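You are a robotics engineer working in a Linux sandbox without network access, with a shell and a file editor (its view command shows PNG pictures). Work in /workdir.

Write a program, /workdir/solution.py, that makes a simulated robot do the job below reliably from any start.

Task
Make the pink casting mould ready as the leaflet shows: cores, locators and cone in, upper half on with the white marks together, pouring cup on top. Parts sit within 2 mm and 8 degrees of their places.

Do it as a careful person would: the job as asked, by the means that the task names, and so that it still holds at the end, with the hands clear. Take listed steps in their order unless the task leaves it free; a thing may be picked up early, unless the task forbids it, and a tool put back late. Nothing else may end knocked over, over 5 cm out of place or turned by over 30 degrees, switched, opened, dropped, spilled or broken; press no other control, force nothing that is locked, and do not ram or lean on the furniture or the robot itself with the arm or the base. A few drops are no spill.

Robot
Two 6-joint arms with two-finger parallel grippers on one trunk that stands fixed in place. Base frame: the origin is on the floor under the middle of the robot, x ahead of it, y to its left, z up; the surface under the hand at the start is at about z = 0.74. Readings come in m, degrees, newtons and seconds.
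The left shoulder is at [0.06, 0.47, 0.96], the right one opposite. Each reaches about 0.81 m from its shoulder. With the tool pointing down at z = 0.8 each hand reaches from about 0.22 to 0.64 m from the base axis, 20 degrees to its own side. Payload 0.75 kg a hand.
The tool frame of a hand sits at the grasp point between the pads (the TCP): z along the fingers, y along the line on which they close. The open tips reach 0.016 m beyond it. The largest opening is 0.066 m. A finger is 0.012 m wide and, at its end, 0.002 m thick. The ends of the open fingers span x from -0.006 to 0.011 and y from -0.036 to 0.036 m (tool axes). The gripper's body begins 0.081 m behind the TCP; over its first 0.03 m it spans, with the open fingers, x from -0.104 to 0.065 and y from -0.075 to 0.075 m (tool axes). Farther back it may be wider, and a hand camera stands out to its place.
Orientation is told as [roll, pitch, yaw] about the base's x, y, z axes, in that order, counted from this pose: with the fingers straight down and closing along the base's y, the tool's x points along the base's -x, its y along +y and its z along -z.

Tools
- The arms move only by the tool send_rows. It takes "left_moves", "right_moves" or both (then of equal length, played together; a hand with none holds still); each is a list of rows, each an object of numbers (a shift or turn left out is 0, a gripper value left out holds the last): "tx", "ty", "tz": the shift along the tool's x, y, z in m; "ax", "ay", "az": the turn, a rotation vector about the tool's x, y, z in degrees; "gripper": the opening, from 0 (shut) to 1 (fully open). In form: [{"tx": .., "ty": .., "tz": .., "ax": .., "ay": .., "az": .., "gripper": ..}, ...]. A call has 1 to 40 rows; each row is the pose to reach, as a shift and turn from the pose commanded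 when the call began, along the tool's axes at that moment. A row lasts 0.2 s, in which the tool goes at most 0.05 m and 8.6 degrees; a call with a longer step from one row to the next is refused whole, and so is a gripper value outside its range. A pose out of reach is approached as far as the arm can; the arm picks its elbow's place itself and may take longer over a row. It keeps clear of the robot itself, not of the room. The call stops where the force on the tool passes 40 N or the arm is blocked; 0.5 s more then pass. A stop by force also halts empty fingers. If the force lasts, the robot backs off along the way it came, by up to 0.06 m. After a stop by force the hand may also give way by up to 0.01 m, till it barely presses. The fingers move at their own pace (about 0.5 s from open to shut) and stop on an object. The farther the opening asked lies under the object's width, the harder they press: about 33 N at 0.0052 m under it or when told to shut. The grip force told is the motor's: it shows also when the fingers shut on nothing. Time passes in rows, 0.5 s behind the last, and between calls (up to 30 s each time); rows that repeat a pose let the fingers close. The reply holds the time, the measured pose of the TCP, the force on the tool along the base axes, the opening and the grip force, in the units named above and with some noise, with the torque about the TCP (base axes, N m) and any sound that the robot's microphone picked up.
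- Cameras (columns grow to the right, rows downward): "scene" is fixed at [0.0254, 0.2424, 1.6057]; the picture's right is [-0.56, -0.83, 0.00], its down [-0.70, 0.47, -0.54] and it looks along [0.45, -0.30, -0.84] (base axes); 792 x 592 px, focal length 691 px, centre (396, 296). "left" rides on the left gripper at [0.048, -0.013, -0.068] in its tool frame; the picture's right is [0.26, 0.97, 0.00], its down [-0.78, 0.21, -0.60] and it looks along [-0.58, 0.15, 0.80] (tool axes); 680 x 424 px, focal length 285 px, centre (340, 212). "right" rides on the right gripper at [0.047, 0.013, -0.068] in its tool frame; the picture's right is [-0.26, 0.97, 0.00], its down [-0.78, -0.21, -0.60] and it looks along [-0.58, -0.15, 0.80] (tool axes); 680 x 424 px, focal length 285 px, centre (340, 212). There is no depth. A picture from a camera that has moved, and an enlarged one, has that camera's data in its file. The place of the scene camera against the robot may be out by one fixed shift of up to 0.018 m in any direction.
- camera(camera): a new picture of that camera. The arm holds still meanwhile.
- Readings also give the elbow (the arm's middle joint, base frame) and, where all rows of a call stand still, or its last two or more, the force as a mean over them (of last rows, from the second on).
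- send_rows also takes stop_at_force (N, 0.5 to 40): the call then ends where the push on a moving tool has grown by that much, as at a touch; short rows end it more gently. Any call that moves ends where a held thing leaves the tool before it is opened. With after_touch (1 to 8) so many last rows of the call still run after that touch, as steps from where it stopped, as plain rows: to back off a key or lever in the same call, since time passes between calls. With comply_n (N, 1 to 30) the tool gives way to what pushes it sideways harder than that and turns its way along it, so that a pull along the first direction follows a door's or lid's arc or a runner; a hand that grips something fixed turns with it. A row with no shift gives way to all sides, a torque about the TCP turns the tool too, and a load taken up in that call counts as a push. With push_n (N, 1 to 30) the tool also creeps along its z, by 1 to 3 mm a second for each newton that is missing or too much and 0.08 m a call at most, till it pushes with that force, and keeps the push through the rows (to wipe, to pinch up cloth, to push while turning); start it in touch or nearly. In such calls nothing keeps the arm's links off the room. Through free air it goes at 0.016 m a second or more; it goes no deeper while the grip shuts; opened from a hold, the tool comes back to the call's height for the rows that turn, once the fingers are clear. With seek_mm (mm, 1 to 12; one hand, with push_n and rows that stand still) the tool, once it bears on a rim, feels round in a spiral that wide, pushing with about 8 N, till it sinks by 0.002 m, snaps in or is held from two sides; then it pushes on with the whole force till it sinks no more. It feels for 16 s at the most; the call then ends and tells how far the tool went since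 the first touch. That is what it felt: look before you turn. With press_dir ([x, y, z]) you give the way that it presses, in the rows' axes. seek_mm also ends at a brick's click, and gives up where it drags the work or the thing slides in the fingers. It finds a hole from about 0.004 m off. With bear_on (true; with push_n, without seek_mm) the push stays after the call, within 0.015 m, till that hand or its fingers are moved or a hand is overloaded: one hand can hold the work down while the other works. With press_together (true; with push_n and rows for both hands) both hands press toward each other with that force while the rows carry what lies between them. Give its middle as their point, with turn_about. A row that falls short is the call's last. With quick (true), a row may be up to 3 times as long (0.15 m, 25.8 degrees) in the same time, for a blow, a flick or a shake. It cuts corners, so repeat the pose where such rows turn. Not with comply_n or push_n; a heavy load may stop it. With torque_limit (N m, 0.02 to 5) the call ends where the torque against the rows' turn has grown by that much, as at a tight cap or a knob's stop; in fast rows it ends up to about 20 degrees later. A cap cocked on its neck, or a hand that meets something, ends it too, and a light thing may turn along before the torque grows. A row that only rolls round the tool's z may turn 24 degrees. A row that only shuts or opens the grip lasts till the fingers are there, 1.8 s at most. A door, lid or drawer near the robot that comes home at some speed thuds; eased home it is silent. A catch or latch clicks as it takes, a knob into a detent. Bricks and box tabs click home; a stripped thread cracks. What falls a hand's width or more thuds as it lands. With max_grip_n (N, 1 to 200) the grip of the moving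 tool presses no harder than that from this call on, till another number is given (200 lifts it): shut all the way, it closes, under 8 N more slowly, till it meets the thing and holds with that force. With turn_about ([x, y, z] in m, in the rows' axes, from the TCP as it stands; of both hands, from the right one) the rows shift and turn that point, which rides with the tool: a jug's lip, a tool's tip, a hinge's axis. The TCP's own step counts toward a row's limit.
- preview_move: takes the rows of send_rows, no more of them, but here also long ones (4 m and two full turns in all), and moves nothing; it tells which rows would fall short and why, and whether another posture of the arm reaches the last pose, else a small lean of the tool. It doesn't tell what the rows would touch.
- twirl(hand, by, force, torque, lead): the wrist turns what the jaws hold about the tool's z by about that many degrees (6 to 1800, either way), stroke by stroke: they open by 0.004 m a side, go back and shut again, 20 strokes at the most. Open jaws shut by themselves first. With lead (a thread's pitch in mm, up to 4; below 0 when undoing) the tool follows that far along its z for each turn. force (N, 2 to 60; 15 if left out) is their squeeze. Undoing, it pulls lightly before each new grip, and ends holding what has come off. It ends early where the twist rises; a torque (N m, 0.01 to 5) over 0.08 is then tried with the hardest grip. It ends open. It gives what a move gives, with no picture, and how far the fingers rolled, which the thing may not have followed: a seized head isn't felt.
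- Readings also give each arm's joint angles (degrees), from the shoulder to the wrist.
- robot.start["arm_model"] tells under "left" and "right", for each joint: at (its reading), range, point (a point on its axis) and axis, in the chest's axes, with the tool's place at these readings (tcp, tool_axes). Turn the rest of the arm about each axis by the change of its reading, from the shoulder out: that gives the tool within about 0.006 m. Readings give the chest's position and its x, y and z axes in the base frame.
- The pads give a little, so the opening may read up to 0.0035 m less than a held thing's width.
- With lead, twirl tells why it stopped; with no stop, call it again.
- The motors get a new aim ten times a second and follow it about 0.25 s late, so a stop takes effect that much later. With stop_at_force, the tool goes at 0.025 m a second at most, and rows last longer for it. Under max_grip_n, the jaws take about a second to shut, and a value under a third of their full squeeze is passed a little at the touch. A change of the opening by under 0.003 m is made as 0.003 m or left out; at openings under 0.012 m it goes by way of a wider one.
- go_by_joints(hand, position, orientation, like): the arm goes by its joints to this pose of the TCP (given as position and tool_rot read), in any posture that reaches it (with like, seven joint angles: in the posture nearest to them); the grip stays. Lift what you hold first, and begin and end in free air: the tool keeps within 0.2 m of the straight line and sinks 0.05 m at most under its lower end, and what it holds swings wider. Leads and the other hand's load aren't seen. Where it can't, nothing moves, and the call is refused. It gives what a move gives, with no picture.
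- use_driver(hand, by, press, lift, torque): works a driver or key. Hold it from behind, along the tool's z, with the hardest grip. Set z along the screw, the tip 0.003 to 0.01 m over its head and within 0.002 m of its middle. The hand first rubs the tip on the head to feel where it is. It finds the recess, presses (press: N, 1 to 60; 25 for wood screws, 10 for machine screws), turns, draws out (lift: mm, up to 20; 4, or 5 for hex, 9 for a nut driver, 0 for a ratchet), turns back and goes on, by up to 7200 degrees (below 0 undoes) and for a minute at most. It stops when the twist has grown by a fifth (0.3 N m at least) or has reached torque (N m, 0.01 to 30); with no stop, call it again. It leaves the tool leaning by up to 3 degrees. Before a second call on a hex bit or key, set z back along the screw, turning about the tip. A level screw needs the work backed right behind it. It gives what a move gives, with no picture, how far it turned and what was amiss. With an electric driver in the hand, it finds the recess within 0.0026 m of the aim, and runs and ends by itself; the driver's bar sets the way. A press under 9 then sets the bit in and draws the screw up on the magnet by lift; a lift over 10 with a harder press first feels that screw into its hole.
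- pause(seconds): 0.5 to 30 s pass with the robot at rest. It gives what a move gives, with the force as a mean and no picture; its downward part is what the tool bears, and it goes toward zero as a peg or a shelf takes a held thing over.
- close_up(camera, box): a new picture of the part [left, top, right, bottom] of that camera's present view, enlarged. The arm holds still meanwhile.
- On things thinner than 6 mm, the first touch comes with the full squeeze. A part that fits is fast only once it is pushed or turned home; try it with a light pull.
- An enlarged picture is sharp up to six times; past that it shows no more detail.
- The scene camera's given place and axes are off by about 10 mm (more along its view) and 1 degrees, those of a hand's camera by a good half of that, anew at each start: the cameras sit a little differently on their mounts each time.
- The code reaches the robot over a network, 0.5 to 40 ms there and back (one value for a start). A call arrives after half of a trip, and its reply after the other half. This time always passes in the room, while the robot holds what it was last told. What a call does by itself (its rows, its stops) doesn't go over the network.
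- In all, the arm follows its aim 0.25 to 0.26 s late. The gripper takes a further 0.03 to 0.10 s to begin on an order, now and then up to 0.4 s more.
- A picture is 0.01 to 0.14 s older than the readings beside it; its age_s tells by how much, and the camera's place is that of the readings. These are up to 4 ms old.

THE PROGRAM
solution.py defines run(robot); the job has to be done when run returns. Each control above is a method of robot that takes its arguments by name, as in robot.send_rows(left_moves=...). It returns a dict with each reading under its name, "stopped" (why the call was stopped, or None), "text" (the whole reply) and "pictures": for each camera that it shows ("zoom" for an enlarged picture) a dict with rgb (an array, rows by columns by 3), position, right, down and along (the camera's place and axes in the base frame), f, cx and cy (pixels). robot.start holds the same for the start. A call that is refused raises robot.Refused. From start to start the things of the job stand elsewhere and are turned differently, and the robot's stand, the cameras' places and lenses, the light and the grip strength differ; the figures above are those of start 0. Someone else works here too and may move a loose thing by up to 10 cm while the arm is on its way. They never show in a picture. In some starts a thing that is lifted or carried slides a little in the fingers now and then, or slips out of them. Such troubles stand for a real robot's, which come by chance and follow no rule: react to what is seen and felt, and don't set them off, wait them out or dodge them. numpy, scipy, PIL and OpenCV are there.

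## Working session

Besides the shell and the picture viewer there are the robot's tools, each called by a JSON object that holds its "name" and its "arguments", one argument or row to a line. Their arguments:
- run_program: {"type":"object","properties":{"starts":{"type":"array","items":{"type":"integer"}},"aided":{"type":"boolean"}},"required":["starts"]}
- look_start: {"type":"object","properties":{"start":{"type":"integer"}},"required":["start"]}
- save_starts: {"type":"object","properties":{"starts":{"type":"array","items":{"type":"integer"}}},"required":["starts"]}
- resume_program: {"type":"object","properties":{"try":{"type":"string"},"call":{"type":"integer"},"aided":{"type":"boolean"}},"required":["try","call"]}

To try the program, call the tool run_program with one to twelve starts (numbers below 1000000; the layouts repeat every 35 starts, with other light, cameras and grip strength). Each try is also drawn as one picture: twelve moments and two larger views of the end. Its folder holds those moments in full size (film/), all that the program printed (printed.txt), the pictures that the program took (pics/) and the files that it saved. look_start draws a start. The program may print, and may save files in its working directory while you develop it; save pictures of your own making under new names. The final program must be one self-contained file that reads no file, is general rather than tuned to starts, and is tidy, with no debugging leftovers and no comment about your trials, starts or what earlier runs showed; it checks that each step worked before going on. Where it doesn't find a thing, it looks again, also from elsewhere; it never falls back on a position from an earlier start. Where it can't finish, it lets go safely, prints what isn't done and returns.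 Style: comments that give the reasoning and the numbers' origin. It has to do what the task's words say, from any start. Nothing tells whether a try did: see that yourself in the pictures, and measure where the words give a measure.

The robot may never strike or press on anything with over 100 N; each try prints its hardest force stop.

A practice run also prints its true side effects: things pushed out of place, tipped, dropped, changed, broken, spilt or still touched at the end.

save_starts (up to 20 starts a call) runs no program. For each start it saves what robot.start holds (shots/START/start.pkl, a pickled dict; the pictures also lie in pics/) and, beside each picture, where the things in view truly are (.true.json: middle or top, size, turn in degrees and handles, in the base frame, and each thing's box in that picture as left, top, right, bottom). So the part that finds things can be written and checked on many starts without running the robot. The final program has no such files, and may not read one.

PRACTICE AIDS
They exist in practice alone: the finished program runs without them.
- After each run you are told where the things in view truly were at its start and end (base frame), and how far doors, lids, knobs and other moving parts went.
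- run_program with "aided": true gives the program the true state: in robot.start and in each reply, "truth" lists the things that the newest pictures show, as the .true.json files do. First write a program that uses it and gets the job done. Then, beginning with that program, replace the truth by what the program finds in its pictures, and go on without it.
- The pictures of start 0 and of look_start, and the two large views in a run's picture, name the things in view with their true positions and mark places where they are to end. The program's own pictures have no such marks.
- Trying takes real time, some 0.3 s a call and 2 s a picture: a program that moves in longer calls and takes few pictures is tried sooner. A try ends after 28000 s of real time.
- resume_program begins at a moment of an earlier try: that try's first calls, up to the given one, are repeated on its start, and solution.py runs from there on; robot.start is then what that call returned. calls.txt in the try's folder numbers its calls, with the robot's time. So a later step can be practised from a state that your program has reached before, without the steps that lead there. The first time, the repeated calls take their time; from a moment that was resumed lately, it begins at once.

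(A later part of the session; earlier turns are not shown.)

```bash
cd /workdir && cat src/h_job.py
```

```text
# ---------------------------------------------------------------------------
# The job
# ---------------------------------------------------------------------------

class Job:
    def __init__(self, robot):
        self.scene = Scene(robot)
        self.arm = None
        # The part in the hand, in the hand's frame; the grip's width; where it may be set down.
        self.held, self.width, self.stages = None, 0.0, None
        # Since a part last went home: the hand's poses in the grips tried, and the steps left.
        self.grips, self.patience = [], 0
        self.ready_to_close = False

    def undone(self):
        return [kind for kind in LEAFLET_ORDER if self.scene.empty_seats(kind)]

    def work(self):
        """Take one step after another. A part needs two, and two more for each change of grip."""
        seated, stopped = -1, False
        while self.undone():
            if len(self.scene.seated) > seated:
                seated, self.patience, self.grips = len(self.scene.seated), 60, []
            self.patience -= 1
            if self.patience < 0:
                raise GivenUp("too many tries have failed")
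            try:
                if stopped:
                    self.back_off()
                stopped = False
                self.step(self.undone()[0])
            except Blocked:
                stopped = True

    def step(self, kind):
        scene = self.scene
        if not scene.calibrated:
            scene.prepare()
        elif self.held:
            self.deliver()
        elif not scene.mapped:
            scene.map_bench()
        elif scene.covered:
            self.fetch(UPPER)
        elif kind is UPPER and not self.ready_to_close:
            self.ready_to_close = scene.inspect() and self.undone()[0] is UPPER
        else:
            self.fetch(kind)

    def back_off(self):
        for arm in self.scene.unparked:
            arm.line(shift(z=30) @ arm.hand, 10)
            arm.restate_aim()

    def fetch(self, kind):
        scene = self.scene
        if not scene.lying_about(kind):
            scene.search(kind)
        seats = [scene.mould @ seat for seat in scene.empty_seats(kind)]
        if not seats:
            return
        hand = origin(scene.unparked[0].hand)
        parts = sorted(scene.lying_about(kind), key=lambda part: length(part.middle - hand))
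        spots = scene.bench.free_spots(scene.ground(), kind)
        for part in parts:
            plan = plan_transfer(scene.arms, kind, part.frame, seats, spots, scene.ground(part), self.grips)
            if plan:
                self.arm, hand, self.width, part.frame, targets, left = plan
                self.stages = targets[len(seats):], left[len(seats):]
                return self.pick(part, hand)
        for part in parts if kind is not UPPER else []:
            plan = plan_pinch(scene.arms, kind, part.frame, scene.ground(part), self.grips)
            if plan:
                (self.arm, hand, self.width), self.stages = plan, None
                return self.pick(part, hand)
        if not parts:
            raise GivenUp(f"no {kind.name} can be found")
        # If there is no way to reach a part, most likely it or the bench has been misjudged.
        scene.mapped = False
        self.patience -= 11

    def pick(self, part, hand):
        scene, arm = self.scene, self.arm
        scene.use(arm)
        self.grips.append(hand)
        ground, hold = scene.ground(), inverse(part.frame) @ hand
        # From 40 mm up the part shows between the open fingers.
        rise = np.clip(10 - ground.clearance(hand, hand_points(WIDEST_GAP)), 40, 70)
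        travel(arm, shift(z=rise) @ hand, ground, WIDEST_GAP)
        seen = scene.confirm(arm, part)
        if seen is None:
            return scene.lose(part)
        hand = seen.frame @ hold
        arm.grip(opening_for(self.width))
        arm.line(hand, 7)
        arm.settle(hand, 1.2, 4)
        # The pads centre the part and square it up; the rest of the hand's miss stays.
        miss = step_between(np.eye(4), inverse(arm.hand) @ hand) * [1, 0, 1, 0, 1, 1]
        arm.grip(0)
        if not self.gripping():
            self.let_go()
            return scene.lose(part)
        scene.loose.remove(part)
        self.held = Part(part.kind, nudged(np.eye(4), miss) @ inverse(hold))
        arm.load = part.kind.mass
        self.lift(seen.frame)

    def lift(self, frame):
        """Lift the part from this pose. A heavy one goes up to its full height at once, as the
        arm may be too weak for that farther out; if it doesn't rise, it isn't dragged along."""
        arm = self.arm
        up = shift(z=max(MOULD_TOP + 42 - origin(frame)[Z] if arm.load else 0, 30)) @ arm.hand
        for _ in range(3):
            arm.line(up, 8)
            if origin(up)[Z] - origin(arm.hand)[Z] < 10:
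                return
        self.scene.lose(self.set_down(frame))

    def gripping(self):
        """The thinnest part is 13 mm across, and the pads give by up to 3.5 mm."""
        return 7 < self.arm.gap < self.width + 3

    def let_go(self):
        arm = self.arm
        arm.follow(arm.angles[None], free=False)
        arm.grip(max(opening_for(self.width), arm.gap + 8))
        self.held, arm.load = None, 0.0
        arm.line(shift(z=35) @ arm.hand, 8)

    def see_held(self, sunk=-1):
        """Measure how the part sits in the fingers; gives the fit's score."""
        arm, kind = self.arm, self.held.kind
        part, solid = self.held.carried_by(arm.hand), Above(kind.solid, sunk)
        view = arm.picture() if kind is UPPER else arm.picture(part.middle, 1.8 * kind.height)
        (ahead, across, along), up, still = arm.hand[:3, :3].T, part.frame[:3, Z], np.zeros(3)
        # It can slide along the pads and swing between them, but hardly do anything else.
        lever = part.corners.mean(0) - origin(arm.hand) + 4 * along
        freedom = [np.r_[ahead, still], np.r_[0.3 * across, still], np.r_[along, still]]
        freedom += [np.r_[np.radians(np.cross(turn, lever)), turn]
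                    for turn in [2 * across, 0.5 * np.cross(across, up)] + [4 * up] * (kind is DROP)]
        frame, score = fit_solid(solid, part.frame, [view], np.array(freedom), 6, 0.6)
        for wider in (3, 8):
            found = fit_solid(solid, part.frame, [view], wider * np.array(freedom), 8, 0.6)
            # A wider search always scores a little better, so it counts only if it does so clearly.
            if found[1] > score + 0.08:
                frame, score = found
        marked = turned_to_mark([view], frame) if kind is UPPER else None
        if score > LEAST_SCORE:
            self.held = Part(kind, inverse(arm.hand) @ (frame if marked is None else marked))
        return score

    def hand_for(self, goal, height):
        """The hand's pose that has the held part so high over the goal."""
        return shift(z=height) @ goal @ inverse(self.held.frame)

    def can_put(self, goal):
        """Whether the hand can still bring the part there, now that it may have slid."""
        return np.isfinite(put_costs(self.arm, self.hand_for(goal, 0)[None], self.scene.ground(), -2)[0])

    def carry_over(self, goal, height):
        travel(self.arm, self.hand_for(goal, height), self.scene.ground(), held=self.held)

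    def deliver(self):
        scene, arm, kind = self.scene, self.arm, self.held.kind
        if not self.gripping():
            part, self.held, arm.load = self.held.carried_by(arm.hand), None, 0.0
            return scene.lose(part.carried_by(shift(z=BOARD_TOP + 10 - part.middle[Z])))
        too_soon = kind is UPPER and not self.ready_to_close
        if too_soon or self.stages is None or self.see_held() < LEAST_SCORE:
            return self.set_aside()
        seats = [scene.mould @ seat for seat in scene.empty_seats(kind)]
        put = plan_put(arm, kind, self.held.frame, np.concatenate([seats, self.stages[0]]),
                       np.r_[np.zeros(len(seats)), self.stages[1]], scene.ground())
        if put is None:
            return self.set_aside()
        number, goal = put
        if number < len(seats):
            return self.insert(inverse(scene.mould) @ goal)
        self.carry_over(goal, 25)
        self.see_held()
        if self.can_put(goal):
            scene.loose.append(self.set_down(goal))

    def set_down(self, goal):
        """Lower the part the last bit and let go; gives it as it should now stand."""
        arm = self.arm
        arm.line(self.hand_for(goal, 4), 6)
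        arm.line(self.hand_for(goal, -1), 2, free=False)
        part = self.held.carried_by(arm.hand).settled()
        self.let_go()
        return part

    def put_away(self):
        """Set the part down on a free spot within easy reach, if possible so that it rests."""
        scene, part = self.scene, self.held.carried_by(self.arm.hand)
        ground = scene.ground()
        spots = scene.bench.free_spots(ground, part.kind)
        spot, turn = grid(np.arange(len(spots)), np.arange(0, 360, 30.0))
        # Within 480 mm of a shoulder the hand can lean any way.
        far = np.min([length(spots - shoulder) for shoulder in SHOULDERS.values()], 0) - 480
        remoteness = (far.clip(0) / 60)**2 + length(spots - part.middle) / 300
        for posed in (part.righted(), part):
            foot = np.r_[posed.middle[:2], posed.corners[:, Z].min()]
            goals = shift_to(spots[spot]) @ about(Z, turn) @ shift_to(-foot) @ posed.frame
            costs = put_costs(self.arm, self.hand_for(goals, 2), ground, -2) + remoteness[spot]
            if np.isfinite(costs).any():
                self.carry_over(goals[costs.argmin()], 25)
                return self.set_down(goals[costs.argmin()])
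        raise GivenUp(f"there is no room to put the {part.kind.name} down")

    def set_aside(self):
        """Put the part away and look at it afresh."""
        self.ready_to_close &= self.held.kind is not UPPER
        self.scene.lose(self.put_away())

    def see_mould(self):
        """The lower half's frame as it is seen past the held part, or None."""
        view = self.scene.masked(self.arm.picture(), [self.held.carried_by(self.arm.hand)])
        return self.scene.sight_mould(self.arm, view)

    def insert(self, seat):
        scene, arm, kind = self.scene, self.arm, self.held.kind
        entry, expected = ENTRIES[kind], scene.mould
        # The seated parts stand up to 18 mm over the top.
        self.carry_over(expected @ seat, max(kind.depth, entry) + 22)
        # The upper half hides the lower one; it goes by the look that was taken just before.
        if kind is not UPPER and self.see_mould() is None:
            self.set_aside()
            return scene.find_mould()
        if length(step_between(expected, scene.mould)) > 12:
            return
        for _ in range(3 if kind is UPPER else 5):
            arm.line(arm.swung_up(self.hand_for(scene.mould @ seat, entry), 5), 5)
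            self.see_held()
            mould = None if kind is UPPER else self.see_mould()
            goal = (scene.mould if mould is None else mould) @ seat
            if not self.can_put(goal) or length(step_between(expected @ seat, goal)) > 12:
                return arm.line(shift(z=22) @ arm.hand, 5)
            if self.enter(goal):
                break
        else:
            if kind is not UPPER:
                arm.line(shift(z=30) @ arm.hand, 5)
                return self.set_aside()
        self.ready_to_close = False
        self.let_go()
        self.check_seat(Part(kind, seat))

    def enter(self, goal):
        """One try at the hole; tells whether the part has gone home."""
        arm, kind = self.arm, self.held.kind
        entry = ENTRIES[kind]
        hover = arm.swung_up(self.hand_for(goal, entry), 5)
        miss = step_between(arm.hand, hover)
        if length(miss[:3] * [1, 1, 0.8]) > 2.5 or length(miss[3:]) > 1.2:
            arm.line(hover, 3)
        arm.swing_in(origin(self.held.frame), origin(goal) + [0, 0, entry - 0.5])
        # The chamfers are 2.3 mm high at most; a part that has got past them is in its hole.
        # One that stands on the rim is felt in if it is near; from farther off it would wander.
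        miss = origin(arm.hand @ self.held.frame) - origin(goal)
        if miss[Z] > entry - 2.5 and length(miss[:2]) < 2.3:
            arm.seek()
        # In its hole it may jam as the hand pulls sideways; a fresh push from there frees it.
        for _ in range(2):
            if 1.3 < self.height_over(goal) < entry - 2:
                arm.line(shift(z=-1.5 - self.height_over(goal)) @ arm.hand, 2.5, free=False)
        # Pressed on the rim, the part may have slid up in the fingers; the picture shows that.
        felt = self.height_over(goal)
        self.see_held(entry if kind is not UPPER else -1)
        return max(felt, self.height_over(goal)) < min(entry / 2, 4)

    def height_over(self, goal):
        return origin(self.arm.hand @ self.held.frame)[Z] - origin(goal)[Z]

    def check_seat(self, part):
        """Look at the part that has just been let go in its seat; in doubt, look more closely."""
        scene = self.scene
        if part.kind in INSERTS:
            view = self.arm.picture()
            mould = scene.sight_mould(self.arm, view)
            if mould is not None and is_seated(part, [view.from_within(mould)]):
                return scene.seated.append(part)
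        scene.lose(part.carried_by(scene.mould))

    def finish(self):
        """Leave the hands empty and clear of the work."""
        for _ in range(3):
            try:
                if self.held and self.gripping():
                    self.put_away()
                for arm in list(self.scene.unparked):
                    self.scene.park(arm)
                return
            except Blocked:
                continue
            except GivenUp:
                return


def run(robot):
    job = Job(robot)
    try:
        job.work()
    except GivenUp as reason:
        print(f"Giving up: {reason}.")
    job.finish()
    for kind in job.undone():
        print(f"Not done: {len(job.scene.empty_seats(kind))} x {kind.name}")
```

```bash
cd /workdir && cat src/a_geometry.py src/b_shapes.py
```

```text
import copy

import cv2
import numpy as np
from scipy.spatial.transform import Rotation

# ---------------------------------------------------------------------------
# Frames. Lengths are in millimetres and angles in degrees. A frame is a 4 x 4
# matrix; the helpers also take whole arrays of them.
# ---------------------------------------------------------------------------

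X, Y, Z = range(3)
DOWN = np.array([0, 0, -1.0])


def shift(x=0.0, y=0.0, z=0.0):
    x, y, z = np.broadcast_arrays(x, y, z)
    frame = np.tile(np.eye(4), x.shape + (1, 1))
    frame[..., :3, 3] = np.stack([x, y, z], -1)
    return frame


def shift_to(point):
    return shift(*np.moveaxis(np.asarray(point, float), -1, 0))


def about(axis, degrees):
    angle = np.radians(degrees)
    frame = np.tile(np.eye(4), angle.shape + (1, 1))
    a, b = (axis + 1) % 3, (axis + 2) % 3
    frame[..., a, a] = frame[..., b, b] = np.cos(angle)
    frame[..., b, a] = np.sin(angle)
    frame[..., a, b] = -np.sin(angle)
    return frame


def frame_of(point, axes):
    frame = shift_to(point)
    frame[..., :3, :3] = axes
    return frame


def origin(frame):
    return frame[..., :3, 3]


def inverse(frame):
    axes = np.swapaxes(frame[..., :3, :3], -1, -2)
    return frame_of(-(axes @ frame[..., :3, 3:])[..., 0], axes)


def carry(frame, points):
    """Points given in the frame, in the axes that the frame is given in."""
    return points @ np.swapaxes(frame[..., :3, :3], -1, -2) + frame[..., None, :3, 3]


def nudged(frame, step):
    """The frame shifted by step[:3] and turned about its origin by step[3:]."""
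    step = np.asarray(step, float)
    turn = Rotation.from_rotvec(step[..., 3:], degrees=True).as_matrix()
    return frame_of(origin(frame) + step[..., :3], turn @ frame[..., :3, :3])


def step_between(start, end):
    """The step that nudges the one frame onto the other."""
    turn = end[..., :3, :3] @ np.swapaxes(start[..., :3, :3], -1, -2)
    turn = Rotation.from_matrix(turn).as_rotvec(degrees=True)
    return np.concatenate([origin(end) - origin(start), turn], -1)


def length(vectors):
    return np.linalg.norm(vectors, axis=-1)


def unit(vectors):
    return vectors / np.maximum(length(vectors), 1e-9)[..., None]


def level(degrees):
    """The level unit vector with this heading."""
    angle = np.radians(degrees)
    return np.stack([np.cos(angle), np.sin(angle), 0 * angle], -1)


def heading(vectors):
    return np.degrees(np.arctan2(vectors[..., Y], vectors[..., X]))


def angle_between(a, b):
    return np.degrees(np.arccos(np.clip((unit(a) * unit(b)).sum(-1), -1, 1)))


def wrapped(degrees):
    return (degrees + 180) % 360 - 180


def lean(frame):
    """How far the frame's z is from pointing up."""
    return np.degrees(np.arccos(np.clip(frame[..., Z, Z], -1, 1)))


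def grid(*ranges):
    """Every combination of the ranges, as one flat array for each of them."""
    return [values.ravel() for values in np.meshgrid(*ranges, indexing="ij")]


# ---------------------------------------------------------------------------
# Kinematics. The six joints are waist, shoulder, elbow, forearm roll, wrist
# pitch and wrist roll; the lengths and ranges are those of the robot's arm model.
# ---------------------------------------------------------------------------

SHOULDERS = {"left": np.array([60.0, 470, 960]), "right": np.array([60.0, -470, 960])}
UPPER_ARM = np.array([59.55, 0, 300])
FOREARM = 300.0
WRIST_TO_TCP = 199.7
FINGERS_DOWN = about(Y, 180.0)
JOINT_SIGNS = {"left": np.array([-1, 1, 1, -1, 1, -1]), "right": np.ones(6)}
# The wrist is kept bent, away from its singularity, and all joints some degrees
# inside their ranges, since the command has to run ahead of the joint.
LOWEST_ANGLES = np.array([-120, -60, -59, -150, 10, -168.0])
HIGHEST_ANGLES = np.array([120, 66, 80, 150, 118, 168.0])


def links(side, angles):
    """Frames after each of the six joints, and that of the TCP."""
    offsets = [SHOULDERS[side], (0, 0, 0), UPPER_ARM, (FOREARM, 0, 0), (0, 0, 0), (0, 0, 0)]
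    frames = [np.eye(4)]
    for joint, (offset, axis) in enumerate(zip(offsets, (Z, Y, Y, X, Y, X))):
        frames.append(frames[-1] @ shift(*offset) @ about(axis, angles[..., joint]))
    return frames[1:] + [frames[-1] @ shift(WRIST_TO_TCP) @ about(Y, 90.0)]


def tcp_of(side, angles):
    return links(side, angles)[-1]


def angles_of(side, tcp):
    """Joint angles, elbow up, for a pose of the TCP; out of reach the arm is straight."""
    wrist = origin(tcp) - WRIST_TO_TCP * tcp[..., :3, Z] - SHOULDERS[side]
    out, up, span, upper = length(wrist[..., :2]), wrist[..., Z], length(wrist), length(UPPER_ARM)
    bend = np.clip((upper**2 + span**2 - FOREARM**2) / (2 * upper * span), -1, 1)
    rise = np.arctan2(up, out) + np.arccos(bend)
    waist = heading(wrist)
    shoulder = np.degrees(np.arctan2(UPPER_ARM[Z], UPPER_ARM[X]) - rise)
    droop = -np.degrees(np.arctan2(up - upper * np.sin(rise), out - upper * np.cos(rise)))
    rest = about(Y, -droop) @ about(Z, -waist) @ tcp @ about(Y, -90.0)
    twists = np.degrees([np.arctan2(rest[..., Y, X], -rest[..., Z, X]),
                         np.arccos(np.clip(rest[..., X, X], -1, 1)),
                         np.arctan2(rest[..., X, Y], rest[..., X, Z])])
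    return np.stack([waist, shoulder, droop - shoulder, *twists], -1)


def gravity_torques(side, angles, load):
    """Torque of the weight on each joint in N m, for links of about 0.75 kg and a load in kg."""
    frames = links(side, angles)
    at = [origin(frame) / 1000 for frame in frames]
    masses = [(1, 0.8, (at[1] + at[2]) / 2), (2, 0.75, (at[2] + at[3]) / 2),
              (4, 0.75, at[3] + 0.4 * (at[6] - at[3])), (4, load, at[6])]
    torques = np.zeros(np.shape(angles))
    for joint, axis in ((1, Y), (2, Y), (3, X), (4, Y)):
        for last_joint, mass, centre in masses:
            if joint <= last_joint:
                moment = np.cross(centre - at[joint], [0, 0, -9.8 * mass])
                torques[..., joint] += (moment * frames[joint][..., :3, axis]).sum(-1)
    return torques


def hand_frame(point, yaw, pitch):
    """A hand whose fingers close along a level line; pitch swings them away from the camera."""
    return shift_to(point) @ about(Z, yaw) @ about(Y, -np.asarray(pitch, float)) @ FINGERS_DOWN


# ---------------------------------------------------------------------------
# Shapes, as measured in enlarged pictures. A part's frame lies in the middle of
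# its foot, with z towards its top.
# ---------------------------------------------------------------------------

TABLE_TOP, BOARD_TOP, MOULD_TOP = 740.0, 752.0, 772.0
MOULD_RADIUS, MOULD_THICKNESS = 89.8, 20.0


class Solid:
    """A stack of rings, with points along its edges to compare with a picture."""

    def __init__(self, rings, spacing=1.2):
        rings = np.asarray(rings, float)
        self.corners = rings.reshape(-1, 3)
        beside = np.roll(rings, -1, 1)
        walls = unit(np.cross(beside[1:] - rings[:-1], rings[1:] - beside[:-1]))
        lid = np.tile([0, 0, 1.0], (1, rings.shape[1], 1))
        faces = np.concatenate([-lid, walls, lid])
        # Each edge, by its two ends and the normals of the two faces that meet in it.
        around = np.stack([rings, beside, faces[:-1], faces[1:]], -2).reshape(-1, 4, 3)
        along = np.stack([rings[:-1], rings[1:], walls, np.roll(walls, 1, 1)], -2).reshape(-1, 4, 3)
        edges = np.concatenate([around, along])
        span = edges[:, 1] - edges[:, 0]
        counts = np.maximum(np.round(length(span) / spacing), 1).astype(int)
        share = np.concatenate([(np.arange(count) + 0.5) / count for count in counts])
        which = np.repeat(np.arange(len(edges)), counts)
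        self.points = edges[which, 0] + share[:, None] * span[which]
        self.spans = span[which] / counts[which, None]
        self.faces = edges[which, 2:]
        self.sharp = angle_between(self.faces[:, 0], self.faces[:, 1]) > 43

    def outline(self, eye):
        """The edge points that show from there: the silhouette and the sharp creases."""
        facing = (self.faces * (eye - self.points)[:, None]).sum(-1) > 0
        shown = (facing[:, 0] != facing[:, 1]) | (facing[:, 0] & self.sharp)
        return self.points[shown], self.spans[shown]


class Assembly:
    """Several solids that are fitted as one."""

    def __init__(self, solids):
        self.solids = solids
        self.corners = np.concatenate([solid.corners for solid in solids])

    def outline(self, eye):
        return map(np.concatenate, zip(*(solid.outline(eye) for solid in self.solids)))


class Above:
    """What shows of a solid that is sunk in a hole up to this height."""

    def __init__(self, solid, height):
        self.solid, self.height, self.corners = solid, height, solid.corners

    def outline(self, eye):
        points, spans = self.solid.outline(eye)
        return points[points[:, Z] > self.height], spans[points[:, Z] > self.height]


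class Turned(Solid):
    """A body of revolution from its (radius, height) pairs, perhaps with a bore in its top."""

    def __init__(self, profile, bore=None):
        self.radii, self.heights = np.array(profile, float).T
        top, widest = self.heights[-1], self.radii.max()
        self.hollow = bore is not None
        if self.hollow:
            profile = [*profile, (bore, top + 0.01), (bore, top - 1.5)]
        circle = level(np.linspace(0, 360, 32 if widest < 20 else 96, endpoint=False))
        super().__init__([circle * radius + [0, 0, height] for radius, height in profile],
                         1.2 if widest < 20 else 3)

    def outline(self, eye):
        points, spans = super().outline(eye)
        if not self.hollow:
            return points, spans
        # The two hollow parts are not convex, so they hide some of their own edges.
        sights = points[:, None] + unit(eye - points)[:, None] * np.geomspace(0.6, 60, 16)[:, None]
        inside = ((length(sights[..., :2]) < np.interp(sights[..., Z], self.heights, self.radii) - 0.4)
                  & (sights[..., Z] > 0.1) & (sights[..., Z] < self.heights[-1] - 0.1)).any(1)
        return points[~inside], spans[~inside]


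def finger(side, gap, back):
    """The last `back` mm of one finger. The hand's frame lies between the two tips."""
    tip = np.array([[-5, 0, 0], [5, 0, 0], [5, 1.5, 0], [-5, 1.5, 0.0]])
    at_25 = np.array([[-13, 2.2, -25], [10.5, 2.2, -25], [10.5, 11.7, -25], [-13, 12, -25.0]])
    rings = np.array([tip + (at_25 - tip) * back / 25, tip]) + [0, gap / 2, 0]
    return (rings * [1, side, 1])[:, ::side]


ROUND_HOLES = [(56.0, bearing) for bearing in (0, 90, 180, 270)]
DROP_HOLES = [(52.0, bearing) for bearing in (45, 135, 225, 315)]
LOCATOR_HOLES = [(77.0, bearing) for bearing in (20, 160, 250)]
DROP_SECTION = np.vstack([6.53 * level(np.arange(-120, 121, 40.0)), [[-11.5, 0.8, 0], [-11.5, -0.8, 0]]])


class Kind:
    """A kind of part: its shape, where it goes, and how it can rest and be held.

    seats: its places in the lower half's frame. grip_height: where the fingers take it, high
    enough to leave them over the hole. rests: the (lean, spin) pairs in which it lies still.
    keyed: its heading matters. two_ended: both ends are alike. mass: in kg, where it matters.
    """

    def __init__(self, name, solid, holes, depth, grip_height, rests=(), keyed=False,
                 two_ended=False, mass=0.0):
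        self.name, self.solid, self.depth, self.mass = name, solid, depth, mass
        self.seats = [about(Z, float(bearing)) @ shift(out, 0, -depth) for out, bearing in holes]
        self.rests, self.keyed, self.two_ended = [(0, 0), *rests], keyed, two_ended
        self.grip_height = grip_height
        self.height = solid.corners[:, Z].max()
        self.radius = length(solid.corners[:, :2]).max()
        self.middle = np.array([0, 0, self.height / 2])
        self.blocks = [solid.corners]

    def flipped(self, frame):
        return frame @ shift(z=self.height) @ about(X, 180.0)

    def rest_of(self, frame, within=6):
        """The lean of the resting pose that the frame is near to, or None."""
        tips = [tip for tip, _ in self.rests] + [180] * self.two_ended
        nearest = min(tips, key=lambda tip: abs(tip - lean(frame)))
        return nearest if abs(nearest - lean(frame)) < within else None

    def resting(self, point, yaw, tip, spin=0.0):
        """The frame of such a part, tipped over and spun, that rests on this point."""
        turned = about(Z, yaw) @ about(Y, np.asarray(tip, float)) @ about(Z, np.asarray(spin, float))
        turned = turned @ shift_to(-self.middle)
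        lowest = carry(turned, self.solid.corners)[..., Z].min(-1)
        return shift_to(point) @ shift(z=-lowest) @ turned


DOME = [(6.95 * np.cos(angle), 13 + 6.95 * np.sin(angle)) for angle in np.radians([0, 18, 36, 54, 72, 86])]
CONE = Kind("cone", Turned([(12, 0), (13, 1), (13, 13.9), (2, 24)]), [(0, 0)], 6, 12.5,
            [(90, 0), (137, 0)])
DROP = Kind("drop core", Solid([DROP_SECTION * size + [0, 0, height]
                                for size, height in ((0.8, 0), (1, 2.1), (1, 19.9), (0.8, 22))]),
            DROP_HOLES, 10, 17, [(90, spin) for spin in (20, -20, 60, -60, 100, -100, 120.6, -120.6)],
            keyed=True, two_ended=True)
ROUND = Kind("round core", Turned([(5.6, 0), (7, 2.3), (7, 19.7), (5.6, 22)]), ROUND_HOLES,
             10, 17, [(90, 0)], two_ended=True)
LOCATOR = Kind("locator", Turned([(6, 0), (6.95, 1), *DOME]), LOCATOR_HOLES, 6, 12.3, [(90, 0)])
UPPER = Kind("upper half", Turned([(MOULD_RADIUS, 0), (MOULD_RADIUS, 20), (21.7, 20.01), (21.7, 42)], 13.3),
             [(0, 0)], 0, 31, keyed=True, mass=0.6)
CUP = Kind("pouring cup", Turned([(10.8, 0), (11.8, 1), (11.8, 14), (16, 14.01), (16, 16), (26, 36),
                                  (26, 46)], 24), [(0, 0)], -28, 41, [(67, 0), (180, 0)])
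DISC = Turned([(MOULD_RADIUS, 0), (MOULD_RADIUS, MOULD_THICKNESS)])
UPPER.blocks = [DISC.corners, UPPER.solid.corners[UPPER.solid.corners[:, Z] > MOULD_THICKNESS]]
INSERTS = [CONE, DROP, ROUND, LOCATOR]
LEAFLET_ORDER = [*INSERTS, UPPER, CUP]
```

```bash
cd /workdir && cat src/d_arm.py
```

```text
# ---------------------------------------------------------------------------
# Calibration. The hands truly lie some millimetres and degrees from where they
# are read, so each sight of the lower half corrects a model of the arm (a Kalman
# filter): a shift of its base, an offset of each joint, and one of the hand.
# ---------------------------------------------------------------------------

TIPS_FROM_TCP = shift(3, 0, 16.5)
ARM_DOUBT = [5, 5, 5, 1, 1.5, 1.5, 3, 3, 1, 1, 1, 1, 1, 5]
MOULD_DOUBT = [300, 300, 90]


class Calibration:
    """The state holds 14 numbers for each arm, then x, y and heading of the lower half."""

    def __init__(self):
        self.state = np.zeros(31)
        self.doubt = np.diag(np.array(ARM_DOUBT * 2 + MOULD_DOUBT, float)**2)

    @staticmethod
    def terms(side, state):
        own = state[..., :14] if side == "left" else state[..., 14:28]
        offsets = np.concatenate([own[..., 3:8], 0 * own[..., :1]], -1)
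        return shift_to(own[..., :3]), offsets, TIPS_FROM_TCP @ nudged(np.eye(4), own[..., 8:])

    def hand(self, side, angles, state=None):
        base, offsets, tips = self.terms(side, self.state if state is None else state)
        return base @ tcp_of(side, angles + offsets) @ tips

    def angles(self, side, hand):
        base, offsets, tips = self.terms(side, self.state)
        return angles_of(side, inverse(base) @ hand @ inverse(tips)) - offsets

    def mould(self, state=None):
        x, y, turn = (self.state if state is None else state)[..., 28:].T
        return shift(x, y, MOULD_TOP) @ about(Z, turn)

    def release_mould(self, frame):
        """The lower half may have moved: start its place afresh from this frame."""
        self.state[28:] = [*origin(frame)[:2], heading(frame[:3, X])]
        self.doubt[28:], self.doubt[:, 28:] = 0, 0
        self.doubt[28:, 28:] = np.diag(np.array(MOULD_DOUBT, float)**2)

    def learn(self, side, angles, mould, spread):
        """Take in a sight of the lower half; False if it can't have stayed where it was."""
        seen = inverse(self.hand(side, angles)) @ mould
        # The arm is not quite rigid: 0.4 mm and 0.15 degrees are left over in any such model.
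        loose = 0.4 + 0.002 * length(origin(seen))
        noise = 0.3 * spread + np.diag([loose**2] * 3 + [0.15**2] * 3)
        state = self.state
        for _ in range(3):
            tried = state + np.vstack([np.zeros(31), 0.01 * np.eye(31)])
            misses = step_between(self.mould(tried), self.hand(side, angles, tried) @ seen)
            slopes = (misses[1:] - misses[0]).T / 0.01
            miss = misses[0] + slopes @ (self.state - state)
            weight = np.linalg.inv(slopes @ self.doubt @ slopes.T + noise)
            gain = self.doubt @ slopes.T @ weight
            state = self.state - gain @ miss
        if miss @ weight @ miss > 45:
            return False
        self.state, self.doubt = state, self.doubt - gain @ slopes @ self.doubt
        self.doubt[:28, :28] += np.diag((0.01 * np.array(ARM_DOUBT * 2))**2)
        return True


# ---------------------------------------------------------------------------
# Moving an arm
# ---------------------------------------------------------------------------

WIDEST_GAP = 66.0
TCP_NOISE = [0.08, 0.08, 0.08, 0.05, 0.05, 0.05]
# A soft joint with friction rests short of its command by so many degrees:
#   a + b * own + c * load + way * (d + e * |own + load / 2|) + ripple.
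# own and load are the torques of the arm's weight and of what it holds, and way is the sign of its
# last motion. These values are typical of the difference between command and reading; each move
# refines them.
USUAL_LAG = [[0, 0, 0, 0.15, 0, 0], [-0.4, -0.16, -0.28, 0.2, 0.14, 0], [0, -0.1, -0.28, 0.15, 0.08, 0],
             [0, -0.7, -0.8, 0.15, 0, 0], [0, -0.7, -0.8, 0.22, 0, 0], [0, 0, 0, 0.22, 0, 0]]
LAG_DOUBT = [0.2, 0.05, 0.08, 0.1, 0.03, 0.2]
# Steps under these angles, about 0.2 mm at the fingertips, are lost in the friction.
STILL = np.array([0.025, 0.04, 0.05, 0.05, 0.05, 0.2])
SHOULDER = np.eye(6)[1]
# Weights for a fine correction, in mm2 to the square degree: the wrist is to do most of it.
RELUCTANCE = [4, 0, 2, 0.05, 0.05, 1000]


class Blocked(Exception):
    """The arm was stopped on its way."""


def usual_mount(side):
    """The hand camera's place in the hand's frame, as the robot's description gives it."""
    sign = 1 if side == "left" else -1
    right, along = unit(np.array([[0.256 * sign, 0.967, 0], [-0.576, 0.153 * sign, 0.803]]))
    down = unit(np.cross(along, right))
    axes = np.stack([np.cross(down, along), down, along], -1)
    return inverse(TIPS_FROM_TCP) @ frame_of([47.3, -12.6 * sign, -68], axes)


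class Arm:
    def __init__(self, robot, side, calibration):
        self.robot, self.side, self.calibration = robot, side, calibration
        self.mount = usual_mount(side)
        self.lag = np.array(USUAL_LAG, float)
        self.lag_doubt = np.tile(np.diag(LAG_DOUBT)**2, (6, 1, 1))
        self.way = np.zeros(6)
        self.load = 0.0
        self.read(robot.start)
        self.aim = self.angles

    def read(self, reply):
        """The joint readings are rounded to 0.1 degrees; the finer reading of the TCP refines them."""
        side, self.reply = self.side, reply
        self.gap = 1000 * reply[f"{side}_finger_gap"]
        turn = Rotation.from_euler("xyz", reply[f"{side}_tool_rot"], degrees=True).as_matrix()
        tcp = frame_of(1000 * np.array(reply[f"{side}_position"]), turn) @ FINGERS_DOWN
        # The third of the seven readings is a blank, and the elbow's is 90 at a right angle.
        angles = (np.delete(reply[f"{side}_joint angles"], 2) - [0, 0, 90, 0, 0, 0]) * JOINT_SIGNS[side]
        near = tcp_of(side, angles + np.vstack([np.zeros(6), 0.01 * np.eye(6)]))
        misses = step_between(tcp, near) / TCP_NOISE
        slopes = (misses[1:] - misses[0]) / 0.01
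        self.angles = angles - np.linalg.solve(slopes @ slopes.T + np.eye(6) / 0.03**2, slopes @ misses[0])

    @property
    def hand(self):
        return self.calibration.hand(self.side, self.angles)

    def angles_for(self, hand):
        return self.calibration.angles(self.side, hand)

    def restate_aim(self):
        """Command the aim absolutely, since rows only shift a command that can't be read."""
        tcp = tcp_of(self.side, self.aim) @ inverse(FINGERS_DOWN)
        turn = Rotation.from_matrix(tcp[:3, :3]).as_euler("xyz", degrees=True)
        try:
            self.read(self.robot.go_by_joints(
                hand=self.side, position=(origin(tcp) / 1000).tolist(), orientation=turn.tolist(),
                like=self.reply[f"{self.side}_joint angles"]))
        except self.robot.Refused:
            self.aim = self.aim_for(self.angles, self.way)
        else:
            self.check_stop()

    def check_stop(self):
        """After a stop the robot takes the measured pose for its command."""
        if self.reply["stopped"]:
            self.aim = self.angles
            raise Blocked(self.reply["stopped"])

    def lag_terms(self, angles, way):
        own = gravity_torques(self.side, angles, 0.0)
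        load, one = gravity_torques(self.side, angles, self.load) - own, np.ones_like(own)
        return np.stack([one, own, load, way * one, way * abs(own + load / 2), one], -1)

    def aim_for(self, angles, way):
        return angles + (self.lag_terms(angles, way) * self.lag).sum(-1)

    def forget_ripple(self, steps):
        """The friction's ripple is local: what is known of it fades over some degrees of travel."""
        kept = np.exp(-abs(steps).sum(0) / 5 - 0.1)
        self.lag[:, -1] *= kept
        self.lag_doubt[:, -1] *= kept[:, None]
        self.lag_doubt[:, :, -1] *= kept[:, None]
        self.lag_doubt[:, -1, -1] += (1 - kept**2) * LAG_DOUBT[-1]**2

    def learn_lag(self, moved):
        terms = self.lag_terms(self.angles, self.way)
        misses = self.aim - self.aim_for(self.angles, self.way)
        # A joint that stuck tells something only if it was pulled harder than thought needed.
        telling = (self.way != 0) & (abs(misses).max() < 2.5) & ((moved * self.way > 0.05) | (misses * self.way > 0))
        for joint in np.flatnonzero(telling):
            doubt, term = self.lag_doubt[joint], terms[joint]
            gain = doubt @ term / (term @ doubt @ term + 0.1**2)
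            self.lag[joint] += gain * misses[joint].clip(-0.8, 0.8)
            doubt -= np.outer(gain, term @ doubt)

    def send(self, aims, gap=None):
        """Command these joint angles one after the other, in rows within the robot's limits."""
        rows = []
        for start, end in zip([self.aim, *aims], aims):
            step = step_between(tcp_of(self.side, start), tcp_of(self.side, end))
            count = int(max(length(step[:3]) / 44, length(step[3:]) / 7.6)) + 1
            rows += list(np.linspace(start, end, count + 1)[1:])
        # 20 rows turn the tool by less than half a turn, which keeps their rotation vectors unique.
        for first in range(0, len(rows), 20):
            part = np.array(rows[first:first + 20])
            tools = inverse(tcp_of(self.side, self.aim)) @ tcp_of(self.side, part)
            steps = step_between(np.eye(4), tools) / [1000, 1000, 1000, 1, 1, 1]
            moves = [dict(zip(("tx", "ty", "tz", "ax", "ay", "az"), step)) for step in steps.tolist()]
            if gap is not None:
                moves[0]["gripper"] = float(np.clip(gap / WIDEST_GAP, 0, 1))
            self.read(self.robot.send_rows(**{f"{self.side}_moves": moves}))
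            self.aim = part[-1]
            self.check_stop()

    def follow(self, path, gap=None, free=True):
        """Go along these joint angles, with each command ahead of its joint by the lag.

        A joint that is to stay is commanded to the middle of its friction, where it sticks.
        """
        before = self.angles
        steps = np.diff(np.vstack([before, path]), axis=0)
        ways = np.sign(steps) * (abs(steps).sum(0) > STILL)
        self.way = ways[-1]
        self.forget_ripple(steps)
        aims = self.aim_for(path, ways)
        self.send([*aims, aims[-1]], gap)
        if free:
            self.learn_lag(self.angles - before)

    def slopes(self, point):
        """How far this point of the hand's frame goes for a degree of each joint."""
        near = self.calibration.hand(self.side, self.angles + 0.01 * np.eye(6))
        return (carry(near, point[None])[:, 0] - carry(self.hand, point[None])).T / 0.01

    def settle(self, hand, tolerance, tries):
        """Correct till the fingertips are within the tolerance sideways and twice that in height."""
        for _ in range(tries):
            miss = origin(hand) - origin(self.hand)
            if length(miss * [1, 1, 0.5]) < tolerance:
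                return
            # The three big joints alone make up for a small error of the wrist.
            slopes = self.slopes(np.zeros(3))[:, :3]
            step = np.linalg.solve(slopes.T @ slopes + 0.05 * np.eye(3), slopes.T @ miss)
            self.follow((self.angles + np.r_[step, 0, 0, 0])[None])

    def straight(self, start, end, pace):
        """Joint angles along the straight way between two poses of the hand, `pace` mm apart."""
        step = step_between(start, end)
        count = int(max(length(step[:3]) / pace, length(step[3:]) / 5)) + 1
        return self.angles_for(nudged(start, np.linspace(0, 1, count + 1)[1:, None] * step))

    def line(self, hand, pace, free=True):
        self.follow(self.straight(self.hand, hand, pace), free=free)

    def swung_up(self, hand, height):
        """The pose from which the shoulder alone lowers the hand by so much into this one."""
        reach = length((origin(hand) - SHOULDERS[self.side])[:2])
        angles = self.angles_for(hand) - np.degrees(height / reach) * SHOULDER
        return self.calibration.hand(self.side, angles)

    def swing_in(self, foot, mouth):
        """Lead this point of the hand's frame into the mouth of a hole.

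        Joints that start together break loose at different times, which throws the hand a
        millimetre or two off its line. So the light wrist joints take aim first, and then the
        shoulder alone swings the point 4 mm deep into the hole.
        """
        for tries_left in range(3, -1, -1):
            slopes, miss = self.slopes(foot), mouth - carry(self.hand, foot[None])[0]
            step = np.linalg.solve(slopes.T @ slopes + np.diag(RELUCTANCE), slopes.T @ miss)
            swing = step * SHOULDER
            if length(slopes @ swing - miss) < 0.45 or not tries_left:
                break
            self.follow((self.angles + step - swing)[None])
        sink = -SHOULDER / slopes[Z, 1]
        self.follow(self.angles + np.linspace(0.25, 1, 4)[:, None] * (swing + 4 * sink), free=False)
        # The shoulder may have stuck short, or a chamfer may need a firmer push.
        if carry(self.hand, foot[None])[0, Z] > mouth[Z] - 2.3:
            self.send([self.aim + 3 * sink] * 2)

    def seek(self):
        """Let the robot feel for a hole from its rim. It tells its success as a stop."""
        self.send([self.aim_for(self.angles + 0.2 * SHOULDER, SHOULDER)])
        down = DOWN @ tcp_of(self.side, self.aim)[:3, :3]
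        self.read(self.robot.send_rows(**{f"{self.side}_moves": [{}, {}]}, push_n=4, seek_mm=4,
                                       press_dir=down.tolist()))
        self.aim = self.aim_for(self.angles, SHOULDER)
        self.restate_aim()

    def grip(self, gap):
        self.send([self.aim], gap)

    def view_from(self, hand, picture=None):
        """What the camera sees with the hand in this pose, the fingers masked."""
        view = View(picture or self.robot.start["pictures"][self.side], hand @ self.mount)
        for side in (-1, 1):
            corners = carry(hand, finger(side, self.gap, 75).reshape(-1, 3))
            view.hide(corners, 0.8 * view.scale(origin(hand)))
        return view

    def picture(self, point=None, size=None):
        """A new view; with a point, enlarged to `size` mm around it."""
        if point is None:
            return self.view_from(self.hand, self.robot.camera(camera=self.side)["pictures"][self.side])
        whole = self.view_from(self.hand)
        frame = np.array(whole.free.shape[::-1], float)
        half = frame / 2 * np.clip(size * whole.scale(point) / frame[1], 1 / 6, 1)
        middle = np.clip(whole.pixels(point), half, frame - half)
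        box = np.r_[middle - half, middle + half].clip(0, np.tile(frame, 2))
        reply = self.robot.close_up(camera=self.side, box=box.tolist())
        return self.view_from(self.hand, reply["pictures"]["zoom"])

    def find_mount(self):
        """Find the open fingertips in the hand's own picture, which tells where the camera sits.

        Gives how well their silhouettes fit, and that mount.
        """
        view = self.picture(origin(self.hand), 80)
        view.place, view.free[:] = usual_mount(self.side), 1
        tips = Assembly([Solid(finger(side, self.gap, 16), 0.8) for side in (-1, 1)])
        bright = view.rgb.max(-1).clip(55, 100).astype(float)

        def likeness(frame):
            shares = []
            for side in (-1, 1):
                whole, tip = (carry(frame, finger(side, self.gap, back).reshape(-1, 3))
                              for back in (75, 1))
                near = view.cover(tip, 5 * view.scale(origin(frame))) > 0
                shares.append(correlation(bright[near], 1.0 - view.cover(whole)[near]))
            return np.mean(shares)

        frames = [fit_solid(tips, shift(x, y, z), [view], np.eye(6)[:3] * 3, 2)[0]
                  for x, y, z in zip(*grid([-8, 0, 8], [-8, 0, 8], [-8, 0, 8]))]
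        fits = [fit_solid(tips, frame, [view], np.diag([1, 1, 1, 0.4, 0.4, 0.4]), 5, 0.6)
                for frame in sorted(frames, key=likeness)[-6:]]
        frame, _ = max(fits, key=lambda fit: fit[1] + likeness(fit[0]))
        return likeness(frame), inverse(frame) @ view.place
```

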